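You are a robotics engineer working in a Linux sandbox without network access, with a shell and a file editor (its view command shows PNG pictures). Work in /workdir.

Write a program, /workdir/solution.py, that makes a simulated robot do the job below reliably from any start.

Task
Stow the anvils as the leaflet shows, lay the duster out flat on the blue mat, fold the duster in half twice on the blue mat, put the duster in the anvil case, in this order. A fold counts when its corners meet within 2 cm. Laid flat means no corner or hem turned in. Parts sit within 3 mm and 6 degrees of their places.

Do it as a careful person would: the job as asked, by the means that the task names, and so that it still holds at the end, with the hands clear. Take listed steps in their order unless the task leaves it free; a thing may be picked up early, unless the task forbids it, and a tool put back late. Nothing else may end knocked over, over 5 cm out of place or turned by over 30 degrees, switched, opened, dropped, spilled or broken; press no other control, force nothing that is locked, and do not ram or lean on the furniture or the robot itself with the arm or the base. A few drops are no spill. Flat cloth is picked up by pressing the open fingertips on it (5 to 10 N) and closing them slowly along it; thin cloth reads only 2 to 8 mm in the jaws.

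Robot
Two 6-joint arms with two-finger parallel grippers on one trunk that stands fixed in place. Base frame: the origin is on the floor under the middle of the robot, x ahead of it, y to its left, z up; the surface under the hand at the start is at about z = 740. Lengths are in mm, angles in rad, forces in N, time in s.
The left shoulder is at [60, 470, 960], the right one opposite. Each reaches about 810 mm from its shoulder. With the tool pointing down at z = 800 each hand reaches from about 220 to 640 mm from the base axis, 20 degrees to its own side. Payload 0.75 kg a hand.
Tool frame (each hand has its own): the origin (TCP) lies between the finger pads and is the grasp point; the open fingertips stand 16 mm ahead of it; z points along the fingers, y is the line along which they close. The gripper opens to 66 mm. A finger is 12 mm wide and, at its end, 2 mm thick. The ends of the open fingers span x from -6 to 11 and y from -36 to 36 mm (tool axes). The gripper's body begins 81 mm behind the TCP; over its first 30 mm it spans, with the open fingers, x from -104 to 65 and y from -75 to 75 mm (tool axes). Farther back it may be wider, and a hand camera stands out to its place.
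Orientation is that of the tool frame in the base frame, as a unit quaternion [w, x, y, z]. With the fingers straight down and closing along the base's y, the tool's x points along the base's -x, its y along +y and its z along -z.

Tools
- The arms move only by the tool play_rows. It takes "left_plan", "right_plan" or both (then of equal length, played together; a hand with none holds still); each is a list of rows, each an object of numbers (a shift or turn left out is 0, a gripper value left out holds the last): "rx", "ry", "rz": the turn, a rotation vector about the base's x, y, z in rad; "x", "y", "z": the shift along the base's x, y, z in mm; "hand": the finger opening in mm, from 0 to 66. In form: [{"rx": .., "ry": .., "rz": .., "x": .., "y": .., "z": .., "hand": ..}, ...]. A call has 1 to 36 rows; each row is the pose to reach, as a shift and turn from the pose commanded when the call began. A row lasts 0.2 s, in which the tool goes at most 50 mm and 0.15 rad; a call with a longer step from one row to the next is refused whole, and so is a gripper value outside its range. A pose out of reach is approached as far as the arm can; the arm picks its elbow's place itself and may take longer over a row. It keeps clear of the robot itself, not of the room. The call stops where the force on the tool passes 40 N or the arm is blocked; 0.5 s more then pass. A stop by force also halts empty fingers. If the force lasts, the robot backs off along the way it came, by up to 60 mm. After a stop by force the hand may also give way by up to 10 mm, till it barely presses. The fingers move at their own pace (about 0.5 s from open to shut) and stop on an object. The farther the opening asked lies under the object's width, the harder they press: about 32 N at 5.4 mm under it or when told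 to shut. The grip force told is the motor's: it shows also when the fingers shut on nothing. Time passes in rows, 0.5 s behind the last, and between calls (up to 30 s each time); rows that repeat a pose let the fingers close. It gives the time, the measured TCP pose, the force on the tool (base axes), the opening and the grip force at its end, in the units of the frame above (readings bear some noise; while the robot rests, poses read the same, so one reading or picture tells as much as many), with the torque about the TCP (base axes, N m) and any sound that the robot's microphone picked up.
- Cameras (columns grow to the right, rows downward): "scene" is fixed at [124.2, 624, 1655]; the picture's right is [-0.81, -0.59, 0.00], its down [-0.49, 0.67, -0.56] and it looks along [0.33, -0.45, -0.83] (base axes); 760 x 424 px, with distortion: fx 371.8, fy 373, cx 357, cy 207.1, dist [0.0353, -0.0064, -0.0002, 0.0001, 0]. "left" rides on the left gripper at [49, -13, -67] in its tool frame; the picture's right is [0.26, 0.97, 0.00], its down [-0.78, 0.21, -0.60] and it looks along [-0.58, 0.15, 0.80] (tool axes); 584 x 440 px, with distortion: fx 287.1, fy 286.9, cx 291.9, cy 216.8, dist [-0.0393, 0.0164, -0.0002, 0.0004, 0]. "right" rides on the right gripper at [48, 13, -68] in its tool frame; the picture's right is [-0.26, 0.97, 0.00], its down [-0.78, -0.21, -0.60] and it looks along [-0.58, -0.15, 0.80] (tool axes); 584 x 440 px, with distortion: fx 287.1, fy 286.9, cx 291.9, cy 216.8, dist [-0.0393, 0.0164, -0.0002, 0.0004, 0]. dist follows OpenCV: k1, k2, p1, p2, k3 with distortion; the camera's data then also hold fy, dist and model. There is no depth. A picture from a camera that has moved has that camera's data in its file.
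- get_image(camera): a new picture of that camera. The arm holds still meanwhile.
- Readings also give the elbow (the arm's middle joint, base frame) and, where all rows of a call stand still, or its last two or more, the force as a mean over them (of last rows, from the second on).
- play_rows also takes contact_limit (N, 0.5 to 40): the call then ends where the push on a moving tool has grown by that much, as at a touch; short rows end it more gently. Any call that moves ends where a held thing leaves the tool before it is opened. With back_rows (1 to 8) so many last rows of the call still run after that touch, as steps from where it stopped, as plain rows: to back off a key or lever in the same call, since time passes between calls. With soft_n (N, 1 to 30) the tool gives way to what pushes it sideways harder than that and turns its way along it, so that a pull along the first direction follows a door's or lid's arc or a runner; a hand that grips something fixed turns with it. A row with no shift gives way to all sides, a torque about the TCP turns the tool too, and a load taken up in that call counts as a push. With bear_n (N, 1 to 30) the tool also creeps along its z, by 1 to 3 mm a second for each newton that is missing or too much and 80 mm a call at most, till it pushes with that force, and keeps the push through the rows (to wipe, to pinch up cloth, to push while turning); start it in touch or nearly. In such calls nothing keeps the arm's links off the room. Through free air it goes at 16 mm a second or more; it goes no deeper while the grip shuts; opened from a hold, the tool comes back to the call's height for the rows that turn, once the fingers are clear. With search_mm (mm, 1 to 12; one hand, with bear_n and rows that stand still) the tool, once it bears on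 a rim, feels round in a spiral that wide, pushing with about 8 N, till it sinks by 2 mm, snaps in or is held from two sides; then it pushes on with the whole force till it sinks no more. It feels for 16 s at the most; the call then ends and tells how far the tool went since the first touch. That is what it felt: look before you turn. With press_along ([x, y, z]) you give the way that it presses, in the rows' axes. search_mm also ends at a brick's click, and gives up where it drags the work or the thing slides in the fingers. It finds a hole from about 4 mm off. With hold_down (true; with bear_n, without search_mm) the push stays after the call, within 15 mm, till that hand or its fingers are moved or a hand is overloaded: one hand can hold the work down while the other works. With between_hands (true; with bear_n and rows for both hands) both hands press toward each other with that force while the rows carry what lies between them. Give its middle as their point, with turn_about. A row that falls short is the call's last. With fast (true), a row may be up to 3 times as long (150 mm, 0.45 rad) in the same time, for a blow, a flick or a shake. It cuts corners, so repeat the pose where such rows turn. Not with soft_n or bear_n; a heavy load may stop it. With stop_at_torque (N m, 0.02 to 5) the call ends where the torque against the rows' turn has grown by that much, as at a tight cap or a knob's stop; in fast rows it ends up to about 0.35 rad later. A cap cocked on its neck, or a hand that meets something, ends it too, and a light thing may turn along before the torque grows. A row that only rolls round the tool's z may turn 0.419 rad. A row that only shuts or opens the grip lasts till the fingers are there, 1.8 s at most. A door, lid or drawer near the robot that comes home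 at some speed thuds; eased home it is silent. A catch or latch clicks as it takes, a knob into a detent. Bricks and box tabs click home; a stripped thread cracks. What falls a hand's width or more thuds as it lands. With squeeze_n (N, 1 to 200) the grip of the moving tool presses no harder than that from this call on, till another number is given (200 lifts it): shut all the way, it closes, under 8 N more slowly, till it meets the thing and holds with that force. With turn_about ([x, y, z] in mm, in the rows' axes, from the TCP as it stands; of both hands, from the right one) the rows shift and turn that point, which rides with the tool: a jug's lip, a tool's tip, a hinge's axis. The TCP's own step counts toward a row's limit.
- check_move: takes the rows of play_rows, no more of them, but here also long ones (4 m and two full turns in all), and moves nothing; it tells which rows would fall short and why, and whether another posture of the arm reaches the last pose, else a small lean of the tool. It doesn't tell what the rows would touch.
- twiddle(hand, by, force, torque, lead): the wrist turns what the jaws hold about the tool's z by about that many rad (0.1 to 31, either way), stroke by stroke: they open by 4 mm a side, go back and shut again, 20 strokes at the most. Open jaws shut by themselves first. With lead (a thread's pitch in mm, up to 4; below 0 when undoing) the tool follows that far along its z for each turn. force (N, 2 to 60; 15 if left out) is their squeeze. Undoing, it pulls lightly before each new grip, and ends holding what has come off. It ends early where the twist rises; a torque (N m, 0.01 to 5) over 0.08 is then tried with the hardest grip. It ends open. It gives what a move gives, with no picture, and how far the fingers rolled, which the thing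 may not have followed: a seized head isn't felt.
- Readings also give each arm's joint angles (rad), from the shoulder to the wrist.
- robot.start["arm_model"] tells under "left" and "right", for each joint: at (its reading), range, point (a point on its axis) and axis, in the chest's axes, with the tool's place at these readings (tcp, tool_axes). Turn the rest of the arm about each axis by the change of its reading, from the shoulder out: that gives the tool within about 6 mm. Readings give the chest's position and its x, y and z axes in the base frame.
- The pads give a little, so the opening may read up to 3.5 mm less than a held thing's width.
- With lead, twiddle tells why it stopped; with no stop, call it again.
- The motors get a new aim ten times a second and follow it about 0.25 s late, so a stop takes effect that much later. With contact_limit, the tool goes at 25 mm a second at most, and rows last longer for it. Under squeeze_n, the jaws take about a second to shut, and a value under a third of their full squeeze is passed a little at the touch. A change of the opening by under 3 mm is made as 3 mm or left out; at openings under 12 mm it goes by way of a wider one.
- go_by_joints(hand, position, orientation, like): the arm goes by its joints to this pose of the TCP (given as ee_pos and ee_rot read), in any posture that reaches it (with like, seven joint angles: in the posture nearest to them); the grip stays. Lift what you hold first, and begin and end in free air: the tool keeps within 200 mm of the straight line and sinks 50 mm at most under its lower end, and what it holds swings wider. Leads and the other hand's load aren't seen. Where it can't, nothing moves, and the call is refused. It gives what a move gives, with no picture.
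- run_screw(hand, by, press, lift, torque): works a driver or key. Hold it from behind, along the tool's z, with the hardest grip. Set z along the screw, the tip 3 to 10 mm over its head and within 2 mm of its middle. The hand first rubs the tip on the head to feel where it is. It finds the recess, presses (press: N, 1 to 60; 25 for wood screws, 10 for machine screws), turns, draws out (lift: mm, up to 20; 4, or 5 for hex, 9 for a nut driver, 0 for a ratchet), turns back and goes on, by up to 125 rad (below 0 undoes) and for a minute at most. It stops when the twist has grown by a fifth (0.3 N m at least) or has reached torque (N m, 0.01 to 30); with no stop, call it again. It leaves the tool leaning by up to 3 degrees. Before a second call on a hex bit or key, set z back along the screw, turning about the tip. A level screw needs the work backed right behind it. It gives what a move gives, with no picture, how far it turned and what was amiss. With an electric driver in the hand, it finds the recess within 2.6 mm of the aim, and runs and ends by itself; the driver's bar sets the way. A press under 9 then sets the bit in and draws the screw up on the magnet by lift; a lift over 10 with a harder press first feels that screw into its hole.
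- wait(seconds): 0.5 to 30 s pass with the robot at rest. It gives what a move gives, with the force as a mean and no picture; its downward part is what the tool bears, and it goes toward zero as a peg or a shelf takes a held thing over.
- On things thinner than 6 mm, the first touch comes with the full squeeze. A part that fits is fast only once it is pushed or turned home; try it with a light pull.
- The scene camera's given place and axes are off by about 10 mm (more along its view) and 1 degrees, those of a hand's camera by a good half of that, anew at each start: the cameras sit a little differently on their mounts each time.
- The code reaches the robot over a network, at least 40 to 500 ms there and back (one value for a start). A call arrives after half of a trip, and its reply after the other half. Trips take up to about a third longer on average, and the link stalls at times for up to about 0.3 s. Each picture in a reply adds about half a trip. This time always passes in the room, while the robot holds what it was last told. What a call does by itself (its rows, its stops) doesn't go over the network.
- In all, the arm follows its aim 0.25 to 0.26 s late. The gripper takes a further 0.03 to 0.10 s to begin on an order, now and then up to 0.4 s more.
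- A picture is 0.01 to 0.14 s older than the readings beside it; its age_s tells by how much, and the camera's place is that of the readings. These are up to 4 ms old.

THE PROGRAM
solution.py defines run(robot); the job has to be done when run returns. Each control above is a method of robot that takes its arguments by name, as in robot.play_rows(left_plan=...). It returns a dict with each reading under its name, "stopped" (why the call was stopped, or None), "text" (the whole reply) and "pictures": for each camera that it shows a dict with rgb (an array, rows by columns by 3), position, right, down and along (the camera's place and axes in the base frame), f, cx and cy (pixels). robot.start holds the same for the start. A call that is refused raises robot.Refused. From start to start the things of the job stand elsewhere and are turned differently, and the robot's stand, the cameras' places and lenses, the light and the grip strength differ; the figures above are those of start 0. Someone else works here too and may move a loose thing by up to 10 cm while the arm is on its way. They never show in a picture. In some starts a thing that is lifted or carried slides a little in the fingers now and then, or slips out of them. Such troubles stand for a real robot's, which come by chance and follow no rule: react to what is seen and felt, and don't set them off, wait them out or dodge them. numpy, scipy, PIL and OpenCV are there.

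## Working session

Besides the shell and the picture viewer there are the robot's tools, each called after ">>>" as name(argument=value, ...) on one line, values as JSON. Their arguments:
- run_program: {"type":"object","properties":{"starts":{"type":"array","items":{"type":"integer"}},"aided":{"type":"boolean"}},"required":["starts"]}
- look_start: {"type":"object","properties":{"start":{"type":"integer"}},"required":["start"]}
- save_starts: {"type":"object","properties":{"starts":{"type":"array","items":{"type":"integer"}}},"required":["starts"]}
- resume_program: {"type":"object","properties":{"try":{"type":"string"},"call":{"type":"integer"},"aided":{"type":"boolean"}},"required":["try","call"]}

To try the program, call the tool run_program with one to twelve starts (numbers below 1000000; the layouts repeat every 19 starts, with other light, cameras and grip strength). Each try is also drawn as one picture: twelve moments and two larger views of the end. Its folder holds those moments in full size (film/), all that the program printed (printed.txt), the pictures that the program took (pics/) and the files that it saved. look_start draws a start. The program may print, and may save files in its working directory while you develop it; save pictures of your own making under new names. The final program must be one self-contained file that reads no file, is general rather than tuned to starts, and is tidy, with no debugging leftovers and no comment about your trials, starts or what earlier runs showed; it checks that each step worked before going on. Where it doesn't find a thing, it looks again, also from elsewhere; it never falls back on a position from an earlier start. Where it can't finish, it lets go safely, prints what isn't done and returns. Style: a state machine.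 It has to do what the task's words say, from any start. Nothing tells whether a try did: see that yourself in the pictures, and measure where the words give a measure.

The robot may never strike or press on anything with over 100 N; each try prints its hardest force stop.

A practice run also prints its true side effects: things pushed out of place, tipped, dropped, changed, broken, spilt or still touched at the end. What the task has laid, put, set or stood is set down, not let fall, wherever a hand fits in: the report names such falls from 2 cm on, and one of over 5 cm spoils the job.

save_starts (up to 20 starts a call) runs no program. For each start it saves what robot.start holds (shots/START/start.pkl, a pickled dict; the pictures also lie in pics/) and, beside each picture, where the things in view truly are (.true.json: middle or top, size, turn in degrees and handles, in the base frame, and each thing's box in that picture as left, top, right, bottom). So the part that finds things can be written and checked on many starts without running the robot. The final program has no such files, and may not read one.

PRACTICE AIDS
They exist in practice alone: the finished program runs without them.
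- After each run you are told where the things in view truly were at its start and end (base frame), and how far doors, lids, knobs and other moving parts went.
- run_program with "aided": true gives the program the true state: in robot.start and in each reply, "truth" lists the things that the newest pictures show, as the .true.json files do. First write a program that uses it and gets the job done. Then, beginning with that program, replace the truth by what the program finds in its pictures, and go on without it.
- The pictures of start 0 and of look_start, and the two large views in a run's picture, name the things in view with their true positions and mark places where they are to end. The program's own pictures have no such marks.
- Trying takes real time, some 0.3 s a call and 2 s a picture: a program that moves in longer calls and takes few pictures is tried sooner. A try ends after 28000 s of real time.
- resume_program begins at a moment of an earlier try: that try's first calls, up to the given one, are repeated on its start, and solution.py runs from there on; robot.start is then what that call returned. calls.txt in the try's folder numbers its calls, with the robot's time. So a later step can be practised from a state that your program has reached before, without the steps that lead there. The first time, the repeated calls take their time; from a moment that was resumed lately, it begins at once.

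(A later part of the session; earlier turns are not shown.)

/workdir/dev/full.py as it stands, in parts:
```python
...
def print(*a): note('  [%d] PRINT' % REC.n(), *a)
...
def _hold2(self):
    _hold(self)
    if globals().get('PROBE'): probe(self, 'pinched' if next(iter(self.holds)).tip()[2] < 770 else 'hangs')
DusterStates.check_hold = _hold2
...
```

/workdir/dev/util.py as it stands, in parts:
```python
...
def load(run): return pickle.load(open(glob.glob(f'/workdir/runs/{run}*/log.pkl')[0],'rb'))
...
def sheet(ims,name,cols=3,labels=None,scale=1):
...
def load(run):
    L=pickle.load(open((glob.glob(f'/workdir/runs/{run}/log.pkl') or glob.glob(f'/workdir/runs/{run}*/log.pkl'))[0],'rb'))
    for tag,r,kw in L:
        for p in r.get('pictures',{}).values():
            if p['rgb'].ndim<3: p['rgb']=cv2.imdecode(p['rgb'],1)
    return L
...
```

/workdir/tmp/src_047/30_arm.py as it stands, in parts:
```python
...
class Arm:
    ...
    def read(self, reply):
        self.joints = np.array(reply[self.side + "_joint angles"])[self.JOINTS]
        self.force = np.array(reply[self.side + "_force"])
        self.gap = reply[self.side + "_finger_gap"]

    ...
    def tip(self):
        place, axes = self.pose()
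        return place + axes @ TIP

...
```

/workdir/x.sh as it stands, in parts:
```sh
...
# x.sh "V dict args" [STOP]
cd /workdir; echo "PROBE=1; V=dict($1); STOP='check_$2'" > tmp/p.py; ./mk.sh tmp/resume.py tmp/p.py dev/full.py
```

```bash
cd /workdir && python - <<'E'
import re
s=open('dev/full.py').read()
s=s.replace("'pinched' if next(iter(self.holds)).tip()[2] < 770","'pinched' if min(a.tip()[2] for a in self.holds) < 770")
open('dev/full.py','w').write(s)
E
cat dev/res.py; cat show.py calls.py top.py; for s in 2 3 5 6 9 13 16 17; do python calls.py runs/048_start$s -4 -1 2>/dev/null | tail -3 | cut -c1-200; done
```

```text
import sys,base64,zlib; sys.path.insert(0,'/workdir/dev')
from util import *
# res.py state run...   : resume data for the last visit of a state in each run, keyed by clock
out={}
for run in sys.argv[2:]:
  for d in sorted(glob.glob(f'/workdir/runs/{run}' if 'start' in run else f'/workdir/runs/{run}*')):
    d=d.split('/')[-1]; L=load(d); X=extra(d)
    for name in sys.argv[1].split(','):
        keys=[k for k in X if isinstance(k,str) and k.startswith('check_'+name)]
        for k in (keys if '@' in name or name=='flat' else keys[-1:]):
            r=dict(X[k]); st=dict(X.get('start') or L[0][1]); st.pop('pictures',None); r['start']=st
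            n=int(k.split('@')[1]); m=n
            while 'clock' not in L[m][1]: m-=1
            T={}
            for t,rr,kk in L[:n+1]:
                for o in rr.get('truth') or []: T[o['name']]=o
            r['things']=T; r['joints']=np.r_[L[m][1]['left_joint angles'],L[m][1]['right_joint angles'],L[m][1]['clock']/1000]
            out[d,n]=r; print(d,k,end='; ')
open('/workdir/tmp/resume.py','w').write('\nimport base64, zlib\nRESUMES = pickle.loads(zlib.decompress(base64.b64decode(%r)))\n'%base64.b64encode(zlib.compress(pickle.dumps(out))))
import sys; sys.path.insert(0,'/workdir/dev')
from util import *
# show.py scale cols run[:from[:to[:cam]]] ...
ims=[];lab=[]
for a in sys.argv[3:]:
    a=a.split(':'); L=load(a[0])
    if len(a)>1 and ',' in a[1]: sel=[int(x) for x in a[1].split(',') if x]
    else: sel=range(int(a[1]) if len(a)>1 else 1,min(len(L),int(a[2])+1 if len(a)>2 else 9999))
    for n in sel:
        for c,p in L[n][1].get('pictures',{}).items():
            if len(a)>3 and c!=a[3]: continue
            im=p['rgb']
            if c=='scene':
                X=np.array([450,0,800])-p['position']; u=p['cx']+p['f']*(X@p['right'])/(X@p['along']); v=p['cy']+p['f']*(X@p['down'])/(X@p['along']); s=p['f']/(X@p['along'])*1.6
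                im=cv2.warpAffine(im,np.array([[s,0,u-292*s],[0,s,v-220*s]]),(584,440),flags=cv2.WARP_INVERSE_MAP|cv2.INTER_CUBIC)
            ims.append(im); lab.append(f"{a[0].split('start')[-1]}:{n}{c[0]}")
sheet(ims,'/workdir/tmp/a.png',int(sys.argv[2]),lab,float(sys.argv[1]))
import sys,pickle,glob,numpy as np
np.set_printoptions(precision=0,suppress=True)
L=pickle.load(open(glob.glob(f'/workdir/runs/{sys.argv[1]}/log.pkl')[0],'rb'))
for n in range(int(sys.argv[2]),int(sys.argv[3])+1):
    t,x,k=L[n]
    if 'right_ee_pos' not in x: continue
    S=[s[:-5] for s in k if 'plan' in s]
    print(n,t[:4],'%.0f'%x['clock'],*[f"{s[0]}{len(k[s+'_plan'])} {np.array(x[s+'_ee_pos']).round().astype(int)} F{np.array(x[s+'_force']).round().astype(int)} g{x[s+'_finger_gap']:.1f}" for s in S], x.get('sound') or '')
import sys; sys.path.insert(0,'/workdir/dev')
from util import *
source(globals())
# top.py span scale cols run:n,n ...   (top-down views, x up, y left); n may be a check state's name
ims=[];lab=[];S=float(sys.argv[1]);sc=float(sys.argv[2])
for a in sys.argv[4:]:
    r,ns=a.split(':')
    for d in sorted(glob.glob(f'/workdir/runs/{r}' if 'start' in r else f'/workdir/runs/{r}*')):
        d=d.split('/')[-1]; L=load(d); X=extra(d); keys=[k for k in X if isinstance(k,int)]
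        for n in ns.split(','):
            if n.lstrip('-').isdigit(): n=int(n); n=keys[n] if n<0 else n
            else:
                m=[int(k.split('@')[1]) for k in X if isinstance(k,str) and k.startswith('check_'+n)]
                m=[k for k in keys if m and k>m[-1]]
                if not m: continue
                n=m[0]
            v=view_of(L,X,n); o=Outline(v.mat,744).add(v); C=v.mine(v.truth['duster']['own_corners']) if 'duster' in v.truth else np.zeros((0,3))
            c=o.middle() if o.area else v.tool[0]
            g=np.arange(S/2,-S/2,-1/sc); Y,Xx=np.meshgrid(g+c[1],g+c[0]); im=np.clip(sample(v.colour,v.project(np.dstack([Xx,Y,0*Y+744])),cv2.INTER_CUBIC)*215,0,255).astype(np.uint8)
            for i,p in enumerate(C): cv2.circle(im,(int((S/2+c[1]-p[1])*sc),int((S/2+c[0]-p[0])*sc)),2,[(255,0,0),(0,160,0),(0,0,0),(255,0,255)][i],-1)
            ims.append(im); lab.append(f"{d.split('start')[-1]}:{n}")
sheet(ims,'/workdir/tmp/a.png',min(len(ims),int(sys.argv[3])),lab)
```

```bash
cd /workdir && python - <<'E'
import sys; sys.path.insert(0,'/workdir/dev')
from util import *
ims=[];lab=[]
for s in (2,3,5,6,9,13,16,17):
    L=load(f'048_start{s}')
    idx=[n for n,(t,x,k) in enumerate(L) if 'left' in x.get('pictures',{})][-2:]
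    last=[x for t,x,k in L if 'left_finger_gap' in x][-1]
    print(s,len(L),idx,'%.1f %.1f'%(last['left_finger_gap'],last['right_finger_gap']))
    for n in idx: ims.append(L[n][1]['pictures']['left']['rgb']); lab.append(f'{s}:{n}')
sheet(ims,'/workdir/tmp/a.png',4,lab,0.62)
E
```

```text
2 99 [95, 97] 8.4 3.8
3 96 [92, 94] 3.8 3.5
5 135 [131, 133] 8.5 3.0
6 119 [115, 117] 3.4 3.1
9 138 [134, 136] 3.5 2.9
13 123 [119, 121] 1.5 3.1
16 149 [145, 147] 1.6 3.8
17 140 [136, 138] 1.2 2.7
```

View /workdir/tmp/a.png

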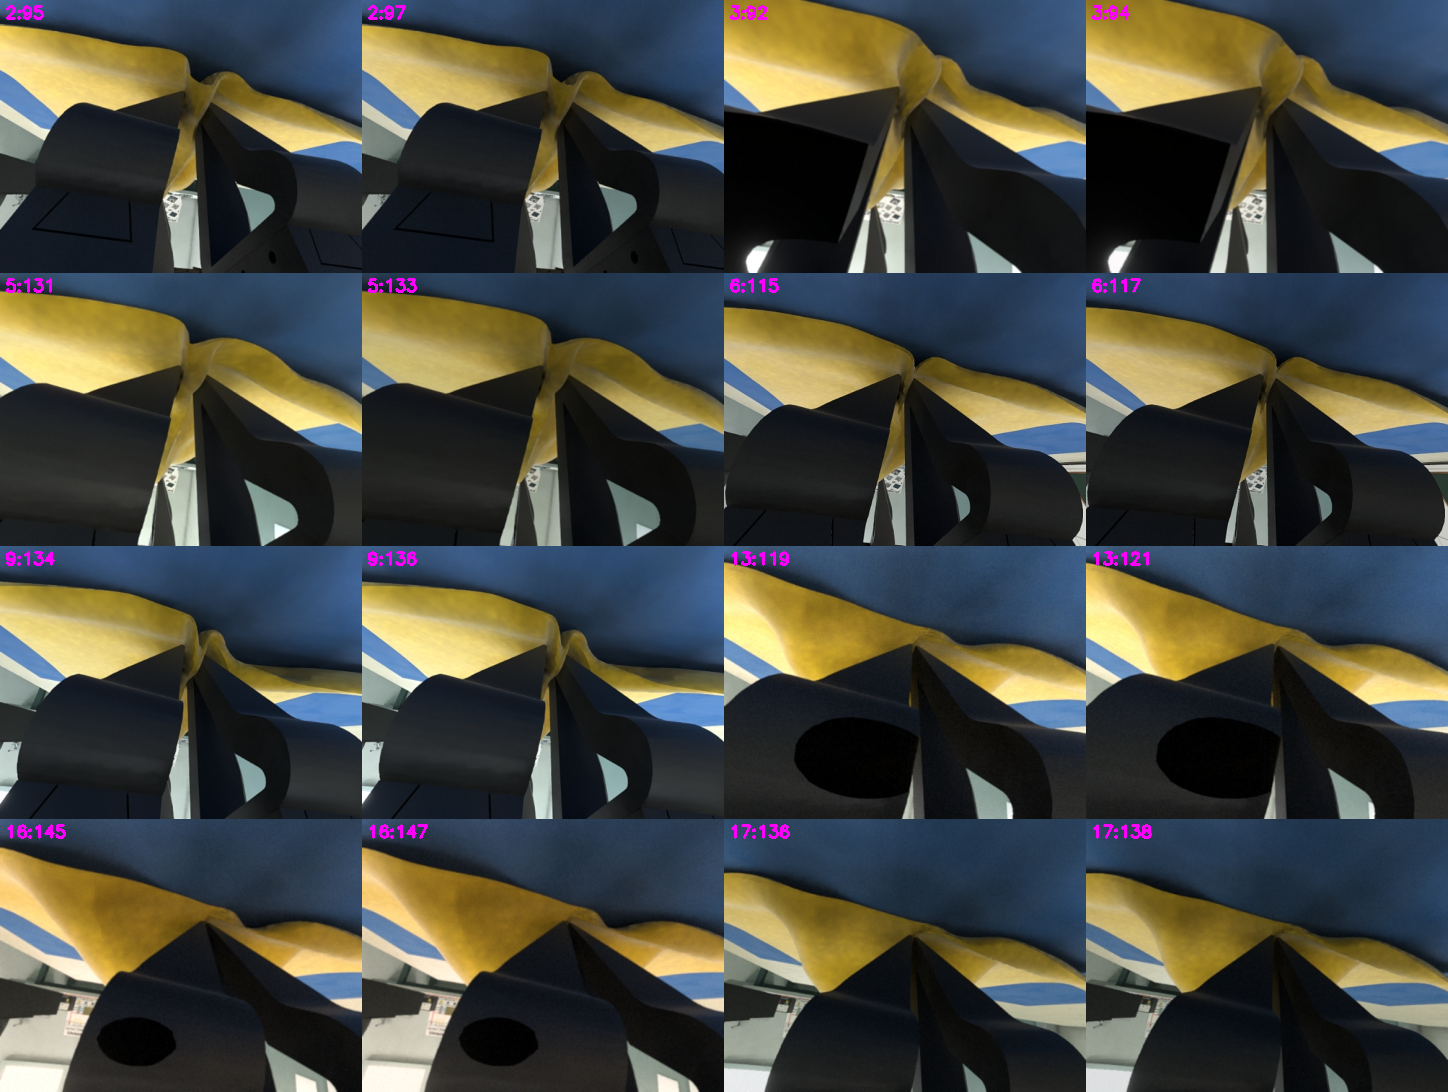

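```bash
cd /workdir && python - <<'E'
import sys; sys.path.insert(0,'/workdir/dev')
from util import *
ims=[];lab=[]
for s in (2,3,5,6,9,13,16,17):
    L=load(f'048_start{s}')
    idx=[n for n,(t,x,k) in enumerate(L) if 'left' in x.get('pictures',{})][-3:-2]
    for n in idx: ims.append(L[n][1]['pictures']['left']['rgb']); lab.append(f'{s}:{n}')
sheet(ims,'/workdir/tmp/a.png',4,lab,0.62)
E
cat lab/sim.py lab/t6.py
```

```text
import os; os.environ['OMP_NUM_THREADS']=os.environ['OPENBLAS_NUM_THREADS']='1'
import numpy as np, cv2, time, pickle, copy, sys
import scipy.sparse as sp
from scipy.spatial import cKDTree
exec(open('/workdir/src/10_head.py').read())
np.set_printoptions(precision=0, suppress=True, linewidth=200)
N=21; SP=14.0; H=1.2; DT=0.001
ID=np.arange(N*N).reshape(N,N)
def dot(a,b): return np.einsum('ij,ij->i',a,b)
def cross(a,b): return np.c_[a[:,1]*b[:,2]-a[:,2]*b[:,1],a[:,2]*b[:,0]-a[:,0]*b[:,2],a[:,0]*b[:,1]-a[:,1]*b[:,0]]
class Sim:
    def __init__(s, kb=1.0, mu_c=0.3, mu_m=0.6, diag=0, drag=4.0, seed=0, shear=1.0):
        s.kb,s.mu_c,s.mu_m,s.drag,s.shear=kb*9810*SP,mu_c,mu_m,drag,shear
        a,b,c,d=ID[:-1,:-1],ID[1:,:-1],ID[1:,1:],ID[:-1,1:]
        if diag: a,b,c,d=b,c,d,a
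        s.T=np.r_[np.dstack([a,b,c]).reshape(-1,3),np.dstack([a,c,d]).reshape(-1,3)]
        G=[(ID[k:-1:2],ID[k+1::2]) for k in(0,1)]+[(ID[:,k:-1:2],ID[:,k+1::2]) for k in(0,1)]+[(a[k::2],c[k::2]) for k in(0,1)]
        s.G=[(i.ravel(),j.ravel(),SP*(1 if k<4 else 2**.5),1 if k<4 else shear) for k,(i,j) in enumerate(G)]
        s.E=np.vstack([np.c_[g[0],g[1]] for g in s.G]); op={}
        for t in s.T:
            for k in range(3): op[t[k],t[(k+1)%3]]=t[(k+2)%3]
        s.B=np.array([(i,j,op[i,j],op[j,i]) for i,j in s.E if (i,j) in op and (j,i) in op]); s.th=np.zeros(len(s.B))
        s.SB=sp.csr_matrix((np.ones(s.B.size),(s.B.T.ravel(),np.arange(s.B.size))),(N*N,s.B.size))
        s.rng=np.random.default_rng(seed); g=(np.arange(N)-10)*SP
        s.x=np.c_[np.repeat(g,N),np.tile(g,N),H/2+s.rng.random(N*N)*0.05]; s.v=0*s.x; s.n=0; s.pins={}; s.pose={}; s.xb=None; s.floor=None; s.fing={}; s.boxes=[]; s.bx=[]
        s.S=sp.vstack([sp.identity(N*N)]+[sp.csr_matrix((np.tile([u,1-u],len(s.E)),s.E.ravel(),np.arange(len(s.E)+1)*2),(len(s.E),N*N)) for u in(.2,.4,.6,.8)]).tocsr()
    def P(s): return s.x.reshape(N,N,3)
    def corners(s): P=s.P(); return np.array([P[0,0],P[-1,0],P[-1,-1],P[0,-1]])  # D C B A
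    def vt(s,I):
        p,a,b,c=(s.x[I[:,k]] for k in range(4)); u,v,w=b-a,c-a,p-a
        uu,uv,vv,wu,wv=dot(u,u),dot(u,v),dot(v,v),dot(w,u),dot(w,v); D=uu*vv-uv*uv
        bb,cc=(vv*wu-uv*wv)/D,(uu*wv-uv*wu)/D; W=np.c_[1-bb-cc,bb,cc]; ins=W.min(1)>-0.02; W=np.maximum(W,0); W/=W.sum(1)[:,None]
        return np.c_[np.ones(len(I)),-W],w-W[:,1:2]*u-W[:,2:]*v,ins
    def ee(s,I):
        p,q,a,b=(s.x[I[:,k]] for k in range(4)); u,v,r=q-p,b-a,p-a
        A,E,F,C,Bb=dot(u,u),dot(v,v),dot(v,r),dot(u,r),dot(u,v)
        t1=np.clip((Bb*F-C*E+5)/(A*E-Bb*Bb+10),0,1); t2=np.clip((Bb*t1+F)/E,0,1); t1=np.clip((Bb*t2-C)/A,0,1)
        return np.c_[1-t1,t1,t2-1,-t2],r+t1[:,None]*u-t2[:,None]*v,np.ones(len(I),bool)
    def broad(s):
        x=s.x; m=cKDTree(x).sparse_distance_matrix(cKDTree(x[s.T].mean(1)),13,output_type='ndarray'); I=np.c_[m['i'],s.T[m['j']]]; I=I[(I[:,:1]!=I[:,1:]).all(1)]
        s.VT=I[length(s.vt(I)[1])<5.5]
        pr=cKDTree(x[s.E].mean(1)).query_pairs(17,output_type='ndarray'); I=np.c_[s.E[pr[:,0]],s.E[pr[:,1]]]
        I=I[(I[:,0]!=I[:,2])&(I[:,0]!=I[:,3])&(I[:,1]!=I[:,2])&(I[:,1]!=I[:,3])]; s.EE=I[length(s.ee(I)[1])<5.5]; s.xb=x.copy()
    def narrow(s):
        if s.xb is None or abs(s.x-s.xb).max()>3: s.broad()
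        W,r,ok=(np.concatenate(z) for z in zip(s.vt(s.VT),s.ee(s.EE))); I=np.r_[s.VT,s.EE]; d=np.sqrt(dot(r,r)); ok&=d<H+1.2
        I,W,s.nrm=I[ok],W[ok],r[ok]/(d[ok,None]+1e-9); s.W=sp.csr_matrix((W.ravel(),I.ravel(),np.arange(len(I)+1)*4),(len(I),N*N)); s.WT=s.W.T.tocsr(); s.A=abs(s.W); s.AT=abs(s.WT); s.xn=s.x.copy()
    def bend(s):
        a,b,c,d=(s.x[s.B[:,k]] for k in range(4)); e=b-a; n1,n2=cross(e,c-a),cross(d-a,e); L=np.sqrt(dot(e,e))
        th=np.arctan2(dot(cross(n2,n1),e)/L,dot(n1,n2)); dth=wrap(th-s.th); s.th=s.th+dth
        g1,g2=n1*(L/dot(n1,n1))[:,None],n2*(L/dot(n2,n2))[:,None]; t1,t2=(dot(c-a,e)/L**2)[:,None],(dot(d-a,e)/L**2)[:,None]
        k=(-s.kb*(L/SP)**2*(s.th+2.0*dth))[:,None]; g1,g2=g1*k,g2*k
        s.f=s.SB@np.r_[-(1-t1)*g1-(1-t2)*g2,-t1*g1-t2*g2,g1,g2]; s.f[:,2]-=9810
    def step(s,idx,tgt,w):
        if s.n%3==0: s.bend()
        if s.n==0 or abs(s.x-s.xn).max()>0.6: s.narrow()
        s.n+=1; x0=s.x; x=x0+np.clip(s.v*(1-s.drag*DT)+s.f*DT,-600,600)*DT; x[idx]=tgt
        for (i,j,L,k),(wi,wj) in zip(s.G,w):
            xi,xj=x[i],x[j]; d=xj-xi; d*=(k-k*L/np.sqrt(dot(d,d)))[:,None]; x[i]=xi+wi*d; x[j]=xj-wj*d
        for _ in range(3*(s.W.shape[0]>0)):
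            x[idx]=tgt
            r=s.W@x; pen=np.maximum(H-dot(r,s.nrm),0); act=pen>0
            if act.any():
                t=r-s.W@x0; t-=dot(t,s.nrm)[:,None]*s.nrm; t*=np.minimum(1,s.mu_c*pen/(np.sqrt(dot(t,t))+1e-9))[:,None]
                x+=s.WT@((np.minimum(pen,0.15)[:,None]*s.nrm-t)*(1/np.maximum(s.A@(s.AT@act.astype(float)),1))[:,None])
        for S,ST,A,AT,p,ax,vel in s.fing.values():
            q=S@x; o=(q-p-vel*(s.n-s.n0))@ax; D=np.c_[abs(o[:,0])-7+0.15*o[:,2],-o[:,1],o[:,1]-2+0.35*o[:,2],o[:,2]]; k=D.argmax(1); pen=np.maximum(H/2-D.max(1),0); act=pen>0
            if act.any():
                n=np.array([[1,0,.15],[0,-1,0],[0,.94,.33],[0,0,1.]])[k]; n[:,0]*=np.sign(o[:,0]); n=n@ax.T; t=q-S@x0-vel; t-=dot(t,n)[:,None]*n; t*=np.minimum(1,1.0*pen/(np.sqrt(dot(t,t))+1e-9))[:,None]
                x+=ST@((np.minimum(pen,0.3)[:,None]*n-t)*(1/np.maximum(A@(AT@act.astype(float)),0.6))[:,None])
        for S,ST,lo,hi in s.bx:
            q=S@x; D=np.c_[lo-q,q-hi]; k=D.argmax(1); pen=np.maximum(H/2-D.max(1),0); act=pen>0
            if act.any():
                n=np.r_[-np.eye(3),np.eye(3)][k]; t=q-S@x0; t-=dot(t,n)[:,None]*n; t*=np.minimum(1,s.mu_m*pen/(np.sqrt(dot(t,t))+1e-9))[:,None]
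                x+=ST@((np.minimum(pen,0.3)[:,None]*n-t)*(1/np.maximum(S@(ST@act.astype(float)),0.6))[:,None])
        fl=H/2 if s.floor is None else s.floor(x)+H/2
        pen=np.maximum(fl-x[:,2],0); t=(x-x0)[:,:2]; x[:,:2]-=t*np.minimum(1,s.mu_m*pen/(np.sqrt(dot(t,t))+1e-9))[:,None]; x[:,2]+=pen
        x[idx]=tgt; s.v=(x-x0)/DT; s.x=x
    def hold(s,h,nodes,point,axes):
        nodes=np.ravel(nodes); s.pose[h]=(np.array(point,float),axes); s.pins[h]=(nodes,(s.x[nodes]-point)@axes)
    def go(s,t,local={},fing=None,**to):
        n=max(1,int(t/DT/10)); idx=np.concatenate([p[0] for p in s.pins.values()]+[np.zeros(0,int)]); m=np.ones(N*N); m[idx]=0
        w=[((m[i]/(m[i]+m[j]+1e-9))[:,None],(m[j]/(m[i]+m[j]+1e-9))[:,None]) for i,j,_,_ in s.G]
        def at(u):
            o=[np.zeros((0,3))]
            for h,(_,loc) in s.pins.items(): p,ax=between(s.pose[h],to.get(h,s.pose[h]),u); o.append((loc+(local.get(h,loc)-loc)*u)@ax.T+p)
            return np.vstack(o)
        a=at(0)
        for k in range(1,n+1):
            b=at(k/n); s.fing={}; s.n0=s.n
            s.bx=[]
            for lo,hi in s.boxes:
                S=s.S[np.flatnonzero(box_distance(s.S@s.x,lo,hi)<5)]
                if S.shape[0]: s.bx.append((S,S.T.tocsr(),lo,hi))
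            if fing:
                Q=s.S@s.x
                for sg in(1,-1):
                    pp=[]
                    for u in((k-1)/n,k/n): p,ax=between(*fing,u); pp.append(p+sg*ax[:,1]*(fing[0][2]+(fing[1][2]-fing[0][2])*u)/2)
                    ax=ax*[1,sg,1]; o=(Q-pp[0])@ax; S=s.S[np.flatnonzero((abs(o[:,0])<20)&(o[:,1]>-6)&(o[:,1]<25)&(o[:,2]<6))]
                    if S.shape[0]: ST=S.T.tocsr(); s.fing[sg]=(S,ST,S,ST,pp[0],ax,(pp[1]-pp[0])/10)
            for u in range(1,11): s.step(idx,a+(b-a)*(u/10),w)
            a=b
        s.pose.update(to)
        for h in local: s.pins[h]=(s.pins[h][0],local[h])
    def by(s,v,speed=100,rot=(0,0,0)):
        v=np.array(v,float); s.go(max(length(v)/speed,length(np.array(rot))/1.5),**{h:(s.pose[h][0]+v,turn(rot)@s.pose[h][1]) for h in s.pins})
    def pinch(s,**H_):
        """each hand: (nodes under finger a, nodes under finger b, gap); then clamps what lies between the pads"""
        loc={}
        for h,(a,b,gap) in H_.items():
            a,b=np.ravel(a),np.ravel(b); pa,pb=s.x[a].mean(0),s.x[b].mean(0); y=level(pb-pa); s.hold(h,np.r_[a,b],at_height((pa+pb)/2,0),np.c_[np.cross(y,UP),y,UP])
            l=s.pins[h][1].copy(); l[:,2]=np.minimum(l[:,2],2.0); loc[h]=l
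        s.go(0.2,local=loc)
        for h,(a,b,gap) in H_.items():
            l=loc[h].copy(); l[:,1]=np.sign(l[:,1])*np.where((l[:,2]<1.2)&(l[:,2].max()>1.2),H/2+.1,gap/2); loc[h]=l
            o=(s.x-s.pose[h][0])@s.pose[h][1]; near=(abs(o[:,1])<8)&(abs(o[:,0])<45)&(o[:,2]>l[:,2].min()-0.6); s.v[near,2]+=200
        s.go(0.3,local=loc); s.go(0.1)
        for h,(a,b,gap) in H_.items():
            o=(s.x-s.pose[h][0])@s.pose[h][1]; l=loc[h]; ins=(abs(o[:,1])<gap/2+1)&(o[:,0]>l[:,0].min()-5)&(o[:,0]<l[:,0].max()+5)&(o[:,2]>6)
            s.hold(h,np.union1d(s.pins[h][0],np.flatnonzero(ins)),*s.pose[h])
    def clamp(s,h,p,ax,gap=50,end=6):
        s.go(0.6,fing=((p+UP*40,ax,gap),(p,ax,gap))); s.go(0.4,fing=((p,ax,gap),(p,ax,end)))
        o=(s.x-p)@ax; n=np.flatnonzero((abs(o[:,0])<9-0.15*o[:,2])&(abs(o[:,1])<end/2+1)&(o[:,2]<0)); s.hold(h,n,p,ax); return [(int(i//N),int(i%N)) for i in n]
    def release(s,t=0.7): s.pins={}; s.go(t)
    def draw(s,az=180,el=35,size=260,span=260,c=None,text=''):
        V=s.x; c=(V.min(0)+V.max(0))/2 if c is None else np.array(c)
        e=np.array([np.cos(az*DEG)*np.cos(el*DEG),np.sin(az*DEG)*np.cos(el*DEG),np.sin(el*DEG)]); r=unit(np.cross(UP,toward(az*DEG))); u=np.cross(e,r)
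        S=size*2; W=np.c_[(V-c)@r,-(V-c)@u]*S/span+S/2; Z=(V-c)@e
        im=np.full((S,S,3),(170,120,80),np.uint8); zb=np.full((S,S),-1e9)
        for t in s.T:
            p=W[t]; lo=np.clip(p.min(0).astype(int),0,S); hi=np.clip(p.max(0).astype(int)+2,0,S); M=np.r_[p.T,[[1,1,1]]]
            if (hi<=lo).any() or abs(np.linalg.det(M))<1e-3: continue
            X,Y=np.meshgrid(np.arange(lo[0],hi[0]),np.arange(lo[1],hi[1])); B=np.dstack([X,Y,1+0*X])@np.linalg.inv(M).T; z=B@Z[t]
            sl=np.s_[lo[1]:hi[1],lo[0]:hi[0]]; ok=(B.min(-1)>=-0.01)&(z>zb[sl]); n=unit(np.cross(V[t[1]]-V[t[0]],V[t[2]]-V[t[0]]))
            q=((t//N).mean()>10)*1+((t%N).mean()>10)*2
            col=np.array([(90,90,255),(90,230,90),(255,130,255),(230,230,230)][q])*(0.45+0.55*abs(n@unit(e+UP+0.5*r)))*(1 if n@e>0 else 0.8)
            im[sl][ok]=(col*np.where(B.min(-1)<0.04,0.8,1)[...,None])[ok]; zb[sl][ok]=z[ok]
        for nodes,_ in s.pins.values():
            for p in W[nodes].astype(int): cv2.circle(im,tuple(p.tolist()),3,(0,0,0),-1)
        im=cv2.resize(im,(size,size),interpolation=cv2.INTER_AREA); cv2.putText(im,str(text),(3,12),0,0.4,(0,255,255),1); return im
def sheet(ims,cols,name='/workdir/tmp/a.png'):
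    ims=list(ims)+[0*ims[0]]*(-len(ims)%cols); cv2.imwrite(name,np.vstack([np.hstack(ims[i:i+cols]) for i in range(0,len(ims),cols)]))
S1=((165,146),(135,116),(85,72),(35,30),(0,9)); S2=((230,140),(155,106),(105,68),(55,28),(25,12),(0,9))
def sweep(s,way,path,speed=100):
    for (b0,z0),(b1,z1) in zip(path,path[1:]): s.by(np.array(way)*(b0-b1)+UP*(z1-z0),speed=speed)
def fold1(s):
    s.pinch(l=(ID[1,9],ID[1,11],1.4),r=(ID[19,9],ID[19,11],1.4)); s.by((0,0,146),130); s.go(0.5); sweep(s,(0,1,0),S1); s.release(); C=s.corners()
    return 'D-A',C[0]-C[3],'C-B',C[1]-C[2],'top',s.P()[...,2].max().round(),'mid',s.P()[10,0]-s.P()[10,-1]
def pmap(f,jobs):
    from multiprocessing import Pool
    with Pool(2) as p: return p.map(f,jobs,1)

def first(**k):
    f='/workdir/lab/c_%s.pkl'%'_'.join(f'{a}{b}' for a,b in k.items()); s=Sim(**k)
    if os.path.exists(f): s.x,s.th=pickle.load(open(f,'rb'))
    else: fold1(s); pickle.dump((s.x,s.th),open(f,'wb'))
    return s
def say(*a):
    import re; print(re.sub(r' +',' ',re.sub(r'\.(?=[ \]])','',' '.join(map(str,a)))).replace('[ ','['),flush=True)
def result(s): C=s.corners(); return ('DCB-A',*(C[:3]-C[3])[:,:2],'MAX',round(cdist(C,C).max()),'M',(s.P()[0,10]-s.P()[20,10])[:2])

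LA,RA=tool_axes(-np.pi/2,29*DEG),tool_axes(np.pi/2,27*DEG)
def add_case(s,cx,cy):
    s.boxes=[(np.array(lo)+[cx,cy,-742],np.array(hi)+[cx,cy,-742]) for lo,hi in CASE_BOXES]
    s.floor=lambda x:6.0*((abs(x[:,0]-cx)<134)&(abs(x[:,1]-cy)<100))
def second(**k):
    f='/workdir/lab/d_%s.pkl'%'_'.join(f'{a}{b}' for a,b in k.items()); s=first(**k)
    if os.path.exists(f): s.x,s.th=pickle.load(open(f,'rb'))
    else:
        s.pinch(l=(ID[9,[8,12]],ID[11,[8,12]],4.6),r=(ID[9,[1,19]],ID[11,[1,19]],4.6)); s.by((0,0,140),130); s.go(0.5); sweep(s,(1,0,0),S2); s.release(); pickle.dump((s.x,s.th),open(f,'wb'))
    P=s.P(); s.x=(s.x-at_height(s.x.mean(0),0))@turn(UP*heading(P[9,5]-P[0,5])); s.xb=None; s.n=0
    return s
KS=[dict(kb=2.3,diag=0),dict(kb=2.3,diag=1),dict(kb=1.8,diag=0,mu_c=0.6,mu_m=0.9),dict(kb=1.8,diag=1,mu_c=0.6,mu_m=0.9)]
def small(R,n=170): return [cv2.resize(i,(n,n),interpolation=cv2.INTER_AREA) for i in sum(R,[])]
from sim import *
def f(a):
    (h,r,gap,z,aside,dz),k=a; s=first(**KS[k]); ims=[]; dx=(-2,3,2,-3)[k]
    s.pinch(r=(ID[9,[0,20]],ID[11,[0,20]],4.2)); yc=s.P()[10,:,1].max(); p0=s.pose['r']; s.by((0,h*h/280,h),60); s.go(0.3)
    n=s.clamp('l',np.array([p0[0][0]+dx,yc-r,z]),tool_axes(-np.pi/2,33*DEG),gap); pl=s.pose['l']
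    s.go(0.6,l=(pl[0]+UP*(h+10+dz),pl[1]),r=(p0[0]+UP*(h+10),p0[1]))
    s.by((0,0,130-h),130); s.go(0.5); ims.append(s.draw(90,25,text=a)); sweep(s,(1,aside,0),S2[:4]); s.go(0.3,l=(s.pose['l'][0]+(30,30*aside,-16-dz),pl[1]),r=(s.pose['r'][0]+(30,30*aside,-16),p0[1])); sweep(s,(1,aside,0),S2[4:]); s.release(); ims.append(s.draw(180,89)); say(a,sum(j<10 for i,j in n),sum(j>10 for i,j in n),*result(s)); return ims
P=[(50,28,50,7,0,0),(50,28,50,7,0.15,0),(50,28,50,7,-0.15,0),(50,28,50,7,0,-15),(50,28,50,7,0,15),(50,40,50,7,0,0),(50,28,34,7,0,0),(35,40,40,6,0,0)]
sheet(small(pmap(f,[(p,k) for p in P for k in range(4)]),150),8,'/workdir/lab/t6.png')
```

View /workdir/tmp/a.png

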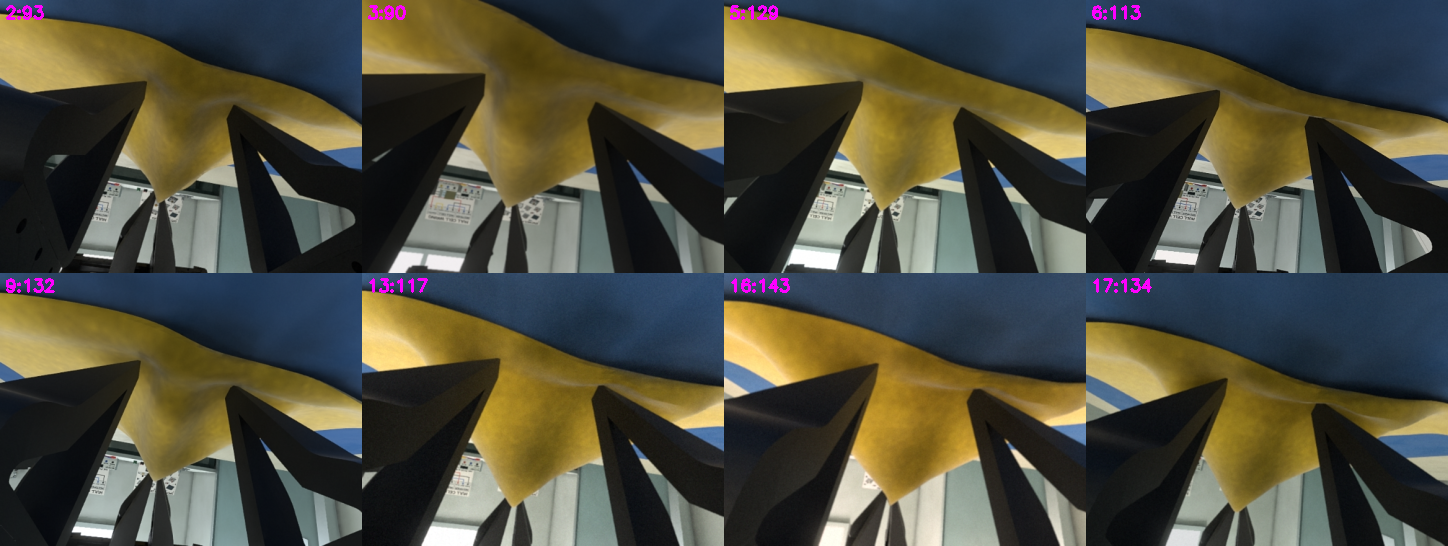

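```bash
cd /workdir && python calls.py 048_start0 92 97; echo; python calls.py 048_start11 91 100; echo; python calls.py 048_start5 73 81; echo; python calls.py 048_start12 92 96; cat src/30_arm.py
```

```text
92 play 188 l8 [556  52 765] F[-14  15   5] g35.5 r8 [317  58 760] F[ -4 -11   6] g35.9 
93 play 189 l1 [556  52 765] F[-3  3  6] g35.5 r1 [317  59 760] F[-2 -5  8] g35.5 
94 play 190 l1 [557  51 764] F[ 3 -4  9] g35.5 
95 play 196 l2 [556  49 765] F[-2  2  8] g2.3 r2 [320  59 760] F[-3 -8  7] g3.5 
96 play 198 l16 [555  45 903] F[  9 -10   0] g2.3 r16 [320  42 898] F[ 8 19 -1] g2.0 
97 play 201 l9 [557  47 794] F[-12  11   4] g2.3 r9 [322  61 789] F[ -4 -15   3] g2.0 

92 play 184 l13 [ 324  289 1047] F[ 7 -5  3] g35.9 
93 play 188 r17 [310  59 817] F[ -6 -16   2] g35.9 
94 play 192 l15 [554  50 820] F[-15  14   2] g35.9 
96 play 195 l8 [552  50 763] F[-14  14   6] g35.9 r8 [308  55 762] F[ -6 -15   9] g35.5 
97 play 196 l1 [553  49 762] F[ 2 -3  4] g35.9 
98 play 196 l1 [552  49 762] F[-13  13   8] g35.9 
99 play 198 l2 [553  48 763] F[ 7 -8  9] g1.9 r2 [309  57 762] F[-2 -5  7] g0.0 
100 play 199 l3 [549  50 768] F[ 1 -1 -4] g1.9 r3 [309  55 764] F[ 2  8 -6] g0.0 

73 play 175 r7 [ 286   25 1073] F[ -7 -16  -7] g65.6 
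75 play 179 r14 [ 563 -109  813] F[-15 -12   2] g35.5 
76 play 184 l18 [318 -93 814] F[-4 18  2] g35.5 
78 play 187 r8 [ 568 -107  761] F[-6 -4  5] g35.4 l8 [318 -93 760] F[0 0 3] g35.5 
79 play 188 r1 [ 568 -107  760] F[-11  -9   9] g35.4 l1 [317 -93 758] F[-3  8  8] g35.5 
80 play 189 r2 [ 568 -105  760] F[-5 -4  7] g0.0 l2 [318 -92 758] F[-3 15  8] g1.9 
81 play 190 r3 [ 566 -107  766] F[14 10 -6] g0.0 l3 [317 -88 764] F[  6 -22  -7] g1.9 

92 play 212 l8 [448  74 828] F[ 7 -7  0] g50.0 
94 play 215 l8 [443  66 783] F[ 10 -11  -5] g51.9 
95 play 217 l6 [454  65 868] F[ 1  0 -6] g52.0 
96 play 219 l7 [386  17 970] F[-11  15  -4] g66.0 
# ---------------------------------------------------------------- the arms


class Arm:
    """One arm's kinematics, as read and as it truly is."""

    JOINTS = [0, 1, 3, 4, 5, 6]
    # From the shoulder to the wrist with the elbow still bent, and from there to the fingertips.
    REACH, HAND = 588.0, 215.7
    # Spread of the errors: joint zeros, tool shift and turn, base shift and turn, two links.
    SPREAD = np.r_[
        0.01, 0.01, 0.01, 0.045, 0.045, 0.05, [1.0] * 3, [0.005] * 3,
        6.0, 4.0, 4.0, 0.006, 0.008, 0.01, 0.8, 0.8,
    ]  # fmt: skip
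    # How far each joint gives under gravity (rad per N m), and how far friction makes it trail.
    SAG = np.array([0.0, 2.75, 2.5, 25.0, 8.0, 0.0]) * 1e-3
    DRAG = np.array([3.0, 2.7, 8.0, 3.0, 3.5, 3.0]) * 1e-3
    DRAG_BY_LOAD = np.array([0.0, 1.67, 0.0, 0.0, 0.0, 0.0]) * 1e-3
    # What the joints' friction adds to the upward force that is read on the way down.
    FRICTION = 3.5

    def __init__(self, side, start, errors):
        model = start["arm_model"][side]
        chest = np.round(start["chest position"])
        self.side = side
        self.sign = 1 if side == "left" else -1
        self.errors = errors
        self.zero = np.array(model["at"])[self.JOINTS]
        self.limits = np.array(model["range"])[self.JOINTS]
        self.pivots = np.array(model["point"])[self.JOINTS] + chest
        self.axles = unit(np.array(model["axis"])[self.JOINTS])
        self.tcp = np.array(model["tcp"]) + chest
        self.tool = turn(turn_of(np.array(model["tool_axes"]).T))
        self.shoulder = self.pivots[1]
        self.read(start)
        self.lose_aim()

    def read(self, reply):
        self.joints = np.array(reply[self.side + "_joint angles"])[self.JOINTS]
        self.force = np.array(reply[self.side + "_force"])
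        self.gap = reply[self.side + "_finger_gap"]

    def lose_aim(self):
        """Take the measured pose for the commanded one, as the robot does after a stop."""
        self.goal = self.joints.copy()
        self.way = np.zeros(6)
        self.press = 0.0
        self.aim = self.chain(self.joints)[:2]
        self.aim_known = False

    def chain(self, joints):
        """The tool's place and axes and each joint's pivot and axle, without errors."""
        axes, shift, pivots, axles = np.eye(3), np.zeros(3), [], []
        for pivot, axle, angle in zip(self.pivots, self.axles, joints - self.zero):
            pivots.append(axes @ pivot + shift)
            axles.append(axes @ axle)
            axes = axes @ turn(axle * angle)
            shift = pivots[-1] - axes @ pivot
        return axes @ self.tcp + shift, axes @ self.tool, np.array(pivots), np.array(axles)

    def true_chain(self, joints):
        errors = self.errors
        place, axes, pivots, axles = self.chain(joints + errors[:6])
        links = unit(pivots[[2, 4]] - pivots[[1, 2]])
        place = place + errors[18:20] @ links + axes @ errors[6:9]
        lean = turn(errors[15:18])
        shift = self.shoulder + errors[12:15] - lean @ self.shoulder
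        axes = lean @ axes @ turn(errors[9:12])
        return lean @ place + shift, axes, pivots @ lean.T + shift, axles @ lean.T

    def pose(self, joints=None):
        """Where the tool truly is, at the present or at given readings."""
        return self.true_chain(self.joints if joints is None else joints)[:2]

    def tip(self):
        place, axes = self.pose()
        return place + axes @ TIP

    def body(self, joints, gap):
        """The centres and radii of balls that stand for the gripper and the arm."""
        place, axes, pivots, _ = self.true_chain(joints)
        own = [box_points(*box) for box in GRIPPER_BOXES]
        for sign in (-1, 1):
            tip = TIP + (0, sign * gap / 2, 0)
            own += [np.linspace(tip, (x, sign * (gap / 2 + 42), -78), 8) for x in (-36, 15)]
        gripper = np.vstack(own) @ axes.T + place
        links = np.linspace(pivots[[1, 2]], pivots[[2, 4]], 12).reshape(-1, 3)[6:]
        return np.vstack([gripper, links]), np.repeat([0.0, 36.0], [len(gripper), len(links)])

    def error_slopes(self, point):
        """How each error shifts a point that rides on the tool, and turns the tool."""
        place, axes, pivots, axles = self.true_chain(self.joints)

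        def about(ways, centre):
            return np.c_[np.cross(ways, point - centre), ways]

        def along(ways):
            return np.c_[ways, np.zeros_like(ways)]

        links = unit(pivots[[2, 4]] - pivots[[1, 2]])
        return np.vstack(
            [about(axles, pivots), along(axes.T), about(axes.T, place), along(np.eye(3)),
             about(np.eye(3), self.shoulder), along(links)]
        ).T  # fmt: skip

    def bearing(self, point):
        return heading(np.asarray(point)[:2] - self.shoulder[:2])

    def distance(self, point):
        return length(np.asarray(point)[:2] - self.shoulder[:2])

    def spare(self, point, axes):
        """How much reach is left with the fingertips at a point; a low wrist reaches less far."""
        wrist = point - self.HAND * axes[:, 2] - self.shoulder - self.errors[12:15]
        return self.REACH + 0.3 * min(wrist[2], 0) - length(wrist)

    def tip_pose(self, point, axes):
        """The tool's pose with its fingertips at a point, leaning out as far as the reach needs."""
        swing = unit(np.cross(axes[:, 2], point - self.shoulder))
        leans = np.linspace(0, 54 * DEG, 10)
        spares = [self.spare(point, turn(swing * lean) @ axes) for lean in leans]
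        axes = turn(swing * np.interp(0, np.maximum.accumulate(spares), leans)) @ axes
        return point + UP * 5 * abs(axes[2, 0]) - axes @ TIP, axes

    def solve(self, place, axes, seed=None):
        """The readings at which the tool truly has this pose, or None if it is out of reach."""
        if seed is None:
            swing = self.bearing(place)
            roll = wrap(heading(np.cross(axes[:, 1], UP)) - swing)
            sign = self.axles[0, 2]
            seed = [sign * swing, 0.4, 1.5, 0.0, 1.1, -sign * roll]
        joints = np.array(seed, float)
        for _ in range(40):
            here, now, pivots, axles = self.true_chain(joints)
            miss = np.r_[place - here, 250 * turn_of(axes @ now.T)]
            if length(miss) < 0.03:
                return joints
            slopes = np.c_[np.cross(axles, here - pivots), 250 * axles]
            step = np.linalg.solve(slopes @ slopes.T + 20 * np.eye(6), slopes @ miss)
            joints += step * min(1.0, 0.35 / abs(step).max())
            joints = np.clip(joints, self.limits[:, 0] + 0.03, self.limits[:, 1] - 0.03)
        return None

    @staticmethod
    def at_ease(joints):
        """Whether a posture keeps clear of the stretched elbow and the straight wrist."""
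        return joints is not None and joints[2] > 0.55 and joints[4] > 0.25 and abs(joints[3]) < 2.2

    def gravity(self, joints, support=0.0):
        """The torque on each joint, in N m, of the arm's weight and a support under the tips."""
        place, axes, pivots, axles = self.chain(joints)
        centres = np.array(
            [pivots[1], 0.3 * pivots[1] + 0.7 * pivots[2], pivots[2:4].mean(axis=0),
             pivots[3:5].mean(axis=0), pivots[4:6].mean(axis=0), place - axes @ [12, 0, 105]]
        )  # fmt: skip
        pull = -9.81e-3 * np.array([0.0, 0.8, 0.33, 0.41, 0.12, 0.6])
        levers = np.array([pull[j:] @ (centres[j:] - pivots[j]) for j in range(6)])
        levers += 1e-3 * support * (place + axes @ TIP - pivots)
        return (np.cross(levers, UP) * axles).sum(axis=1)

    def command(self, joints):
        """Make these readings the goal; the pose to command leads it by sag and friction."""
        self.way = np.clip(self.way + (joints - self.goal) / 0.001, -1, 1)
        self.goal = joints
        load = self.gravity(joints, self.press)
        lead = (self.DRAG + self.DRAG_BY_LOAD * abs(load)) * self.way - self.SAG * load
        return self.chain(joints + lead)[:2]


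class Calibration:
    """Learns the arms' errors and the places of mat and case from the edges in each picture."""

    def __init__(self, start):
        size = len(Arm.SPREAD)
        self.state = np.zeros(2 * size + 6)
        self.part = {"left": slice(0, size), "right": slice(size, 2 * size)}
        self.part.update(mat=slice(2 * size, 2 * size + 3), case=slice(2 * size + 3, None))
        self.spread = np.diag(np.r_[Arm.SPREAD, Arm.SPREAD, np.ones(6)] ** 2)
        self.arms = {side: Arm(side, start, self.state[self.part[side]]) for side in SIDES}
        self.mat = self.state[self.part["mat"]]
        self.case = self.state[self.part["case"]]
        self.empty_holes = list(HOLE_Y)
        self.mounts = {}

    def set_place(self, name, place):
        """Begin anew with a rough place of the mat or the case."""
        part = self.part[name]
        self.state[part] = place
        self.spread[part, :] = self.spread[:, part] = 0
        self.spread[part, part] = np.diag([20.0, 20.0, 0.06]) ** 2

    def mat_depth(self, points):
        """How far points lie inside the mat's edge."""
        return MAT_HALF - abs(to_own(self.mat, points)[..., :2]).max(axis=-1)

    def surface(self, points):
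        """The height of the bench, the mat or the case under points."""
        x, y, _ = np.moveaxis(to_own(self.case, points), -1, 0)
        in_case = (abs(x) < CASE_BACK) & (abs(y) < CASE_HALF)
        areas = [in_case & (x > BLOCK_FRONT), in_case, self.mat_depth(points) > 0]
        return np.select(areas, [BLOCK_TOP, FELT_TOP, MAT_TOP], BENCH)

    def fit_mount(self, side, view):
        """Find how the camera sits on its gripper, from the open fingers in its picture."""
        arm = self.arms[side]
        tcp, axes = arm.chain(arm.joints)[:2]
        told = view.place, view.axes
        place = view.place = axes.T @ (view.place - tcp)
        axes = view.axes = axes.T @ view.axes
        prior = np.diag(np.r_[[5.0] * 3, [0.007] * 3] ** -2.0)
        edges = finger_edges(arm.gap)
        for reach, spread in ((60, 20), (25, 6), (10, 2), (4, 0.8), (3, 0.5)):
            found, pixels, normals = view.find(edges, reach)
            for _ in range(5):
                misses, _, slopes = view.misses(edges.points[found], pixels, normals)
                weighted = slopes.T * weights(misses, spread)
                off = np.r_[view.place - place, turn_of(view.axes @ axes.T)]
                step = np.linalg.solve(weighted @ slopes + prior, weighted @ misses - prior @ off)
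                view.place, view.axes = view.place + step[:3], turn(step[3:]) @ view.axes
        share = (abs(misses) < 0.7).sum() / len(found)
        if side not in self.mounts or share > self.mounts[side][2]:
            self.mounts[side] = (view.place, view.axes, share)
        view.place, view.axes = told

    def set_camera(self, side, view, slack=np.zeros(6)):
        """Give a view its camera's and its tool's true pose."""
        offset, mount, _ = self.mounts[side]
        place, axes = self.arms[side].pose()
        view.place = place + axes @ offset + slack[:3]
        axes = turn(slack[3:]) @ axes
        view.axes = axes @ mount
        view.tool = (view.place - axes @ offset, axes)

    def landmarks(self, view):
        """The edges of mat and case in the base frame, by the name of the thing."""
        for name, place in (("mat", self.mat), ("case", self.case)):
            eye = to_own(place, view.place)
            edges = mat_edges(eye) if name == "mat" else case_edges(eye, self.empty_holes)
            own = edges.points
            edges.points, edges.ways = to_base(place, own), to_base((0, 0, place[2]), edges.ways)
            yield name, own, edges

    def update(self, side, view):
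        """Fit the state to a picture, coarse to fine; returns how many edge points match."""
        arm, size = self.arms[side], len(self.state)
        self.set_camera(side, view)
        view.fingers |= finger_mask(view, arm.gap)
        before = np.r_[self.state, np.zeros(6)]
        spread = np.diag(np.r_[np.zeros(size), [0.5] * 3, [0.0015] * 3] ** 2)
        spread[:size, :size] = self.spread
        spread[self.part[side], self.part[side]] += np.diag(0.01 * Arm.SPREAD) ** 2
        prior = np.linalg.inv(spread)
        slack = np.zeros(6)
        for reach, blur in ((50, 14), (25, 5), (8, 2), (4, 0.8), (3, 0.6)):
            matches = []
            for name, own, edges in self.landmarks(view):
                found, pixels, normals = view.find(edges, reach)
                matches.append((self.part[name], own[found], pixels, normals))
            for _ in range(4):
                rows, misses = [], []
                by_errors = arm.error_slopes(view.place)
                for part, own, pixels, normals in matches:
                    place = self.state[part]
                    points = to_base(place, own)
                    miss, by_point, by_camera = view.misses(points, pixels, normals)
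                    row = np.zeros((len(miss), size))
                    row[:, self.part[side]] = by_camera @ by_errors
                    swing = np.cross(points - at_height(place, 0), by_point)[:, 2]
                    row[:, part] = np.c_[by_point[:, :2], swing]
                    rows.append(np.c_[row, by_camera])
                    misses.append(miss)
                rows, misses = np.vstack(rows), np.concatenate(misses)
                weighted = rows.T * weights(misses, blur)
                sureness = weighted @ rows + prior
                off = np.r_[self.state, slack] - before
                step = np.linalg.solve(sureness, weighted @ misses - prior @ off)
                self.state += step[:size]
                slack += step[size:]
                self.set_camera(side, view, slack)
        matched = int((abs(misses) < 1.0).sum())
        if matched >= 25:
            self.spread = np.linalg.inv(sureness)[:size, :size]
        else:
            self.state[:] = before[:size]
            self.set_camera(side, view)
        return matched
```

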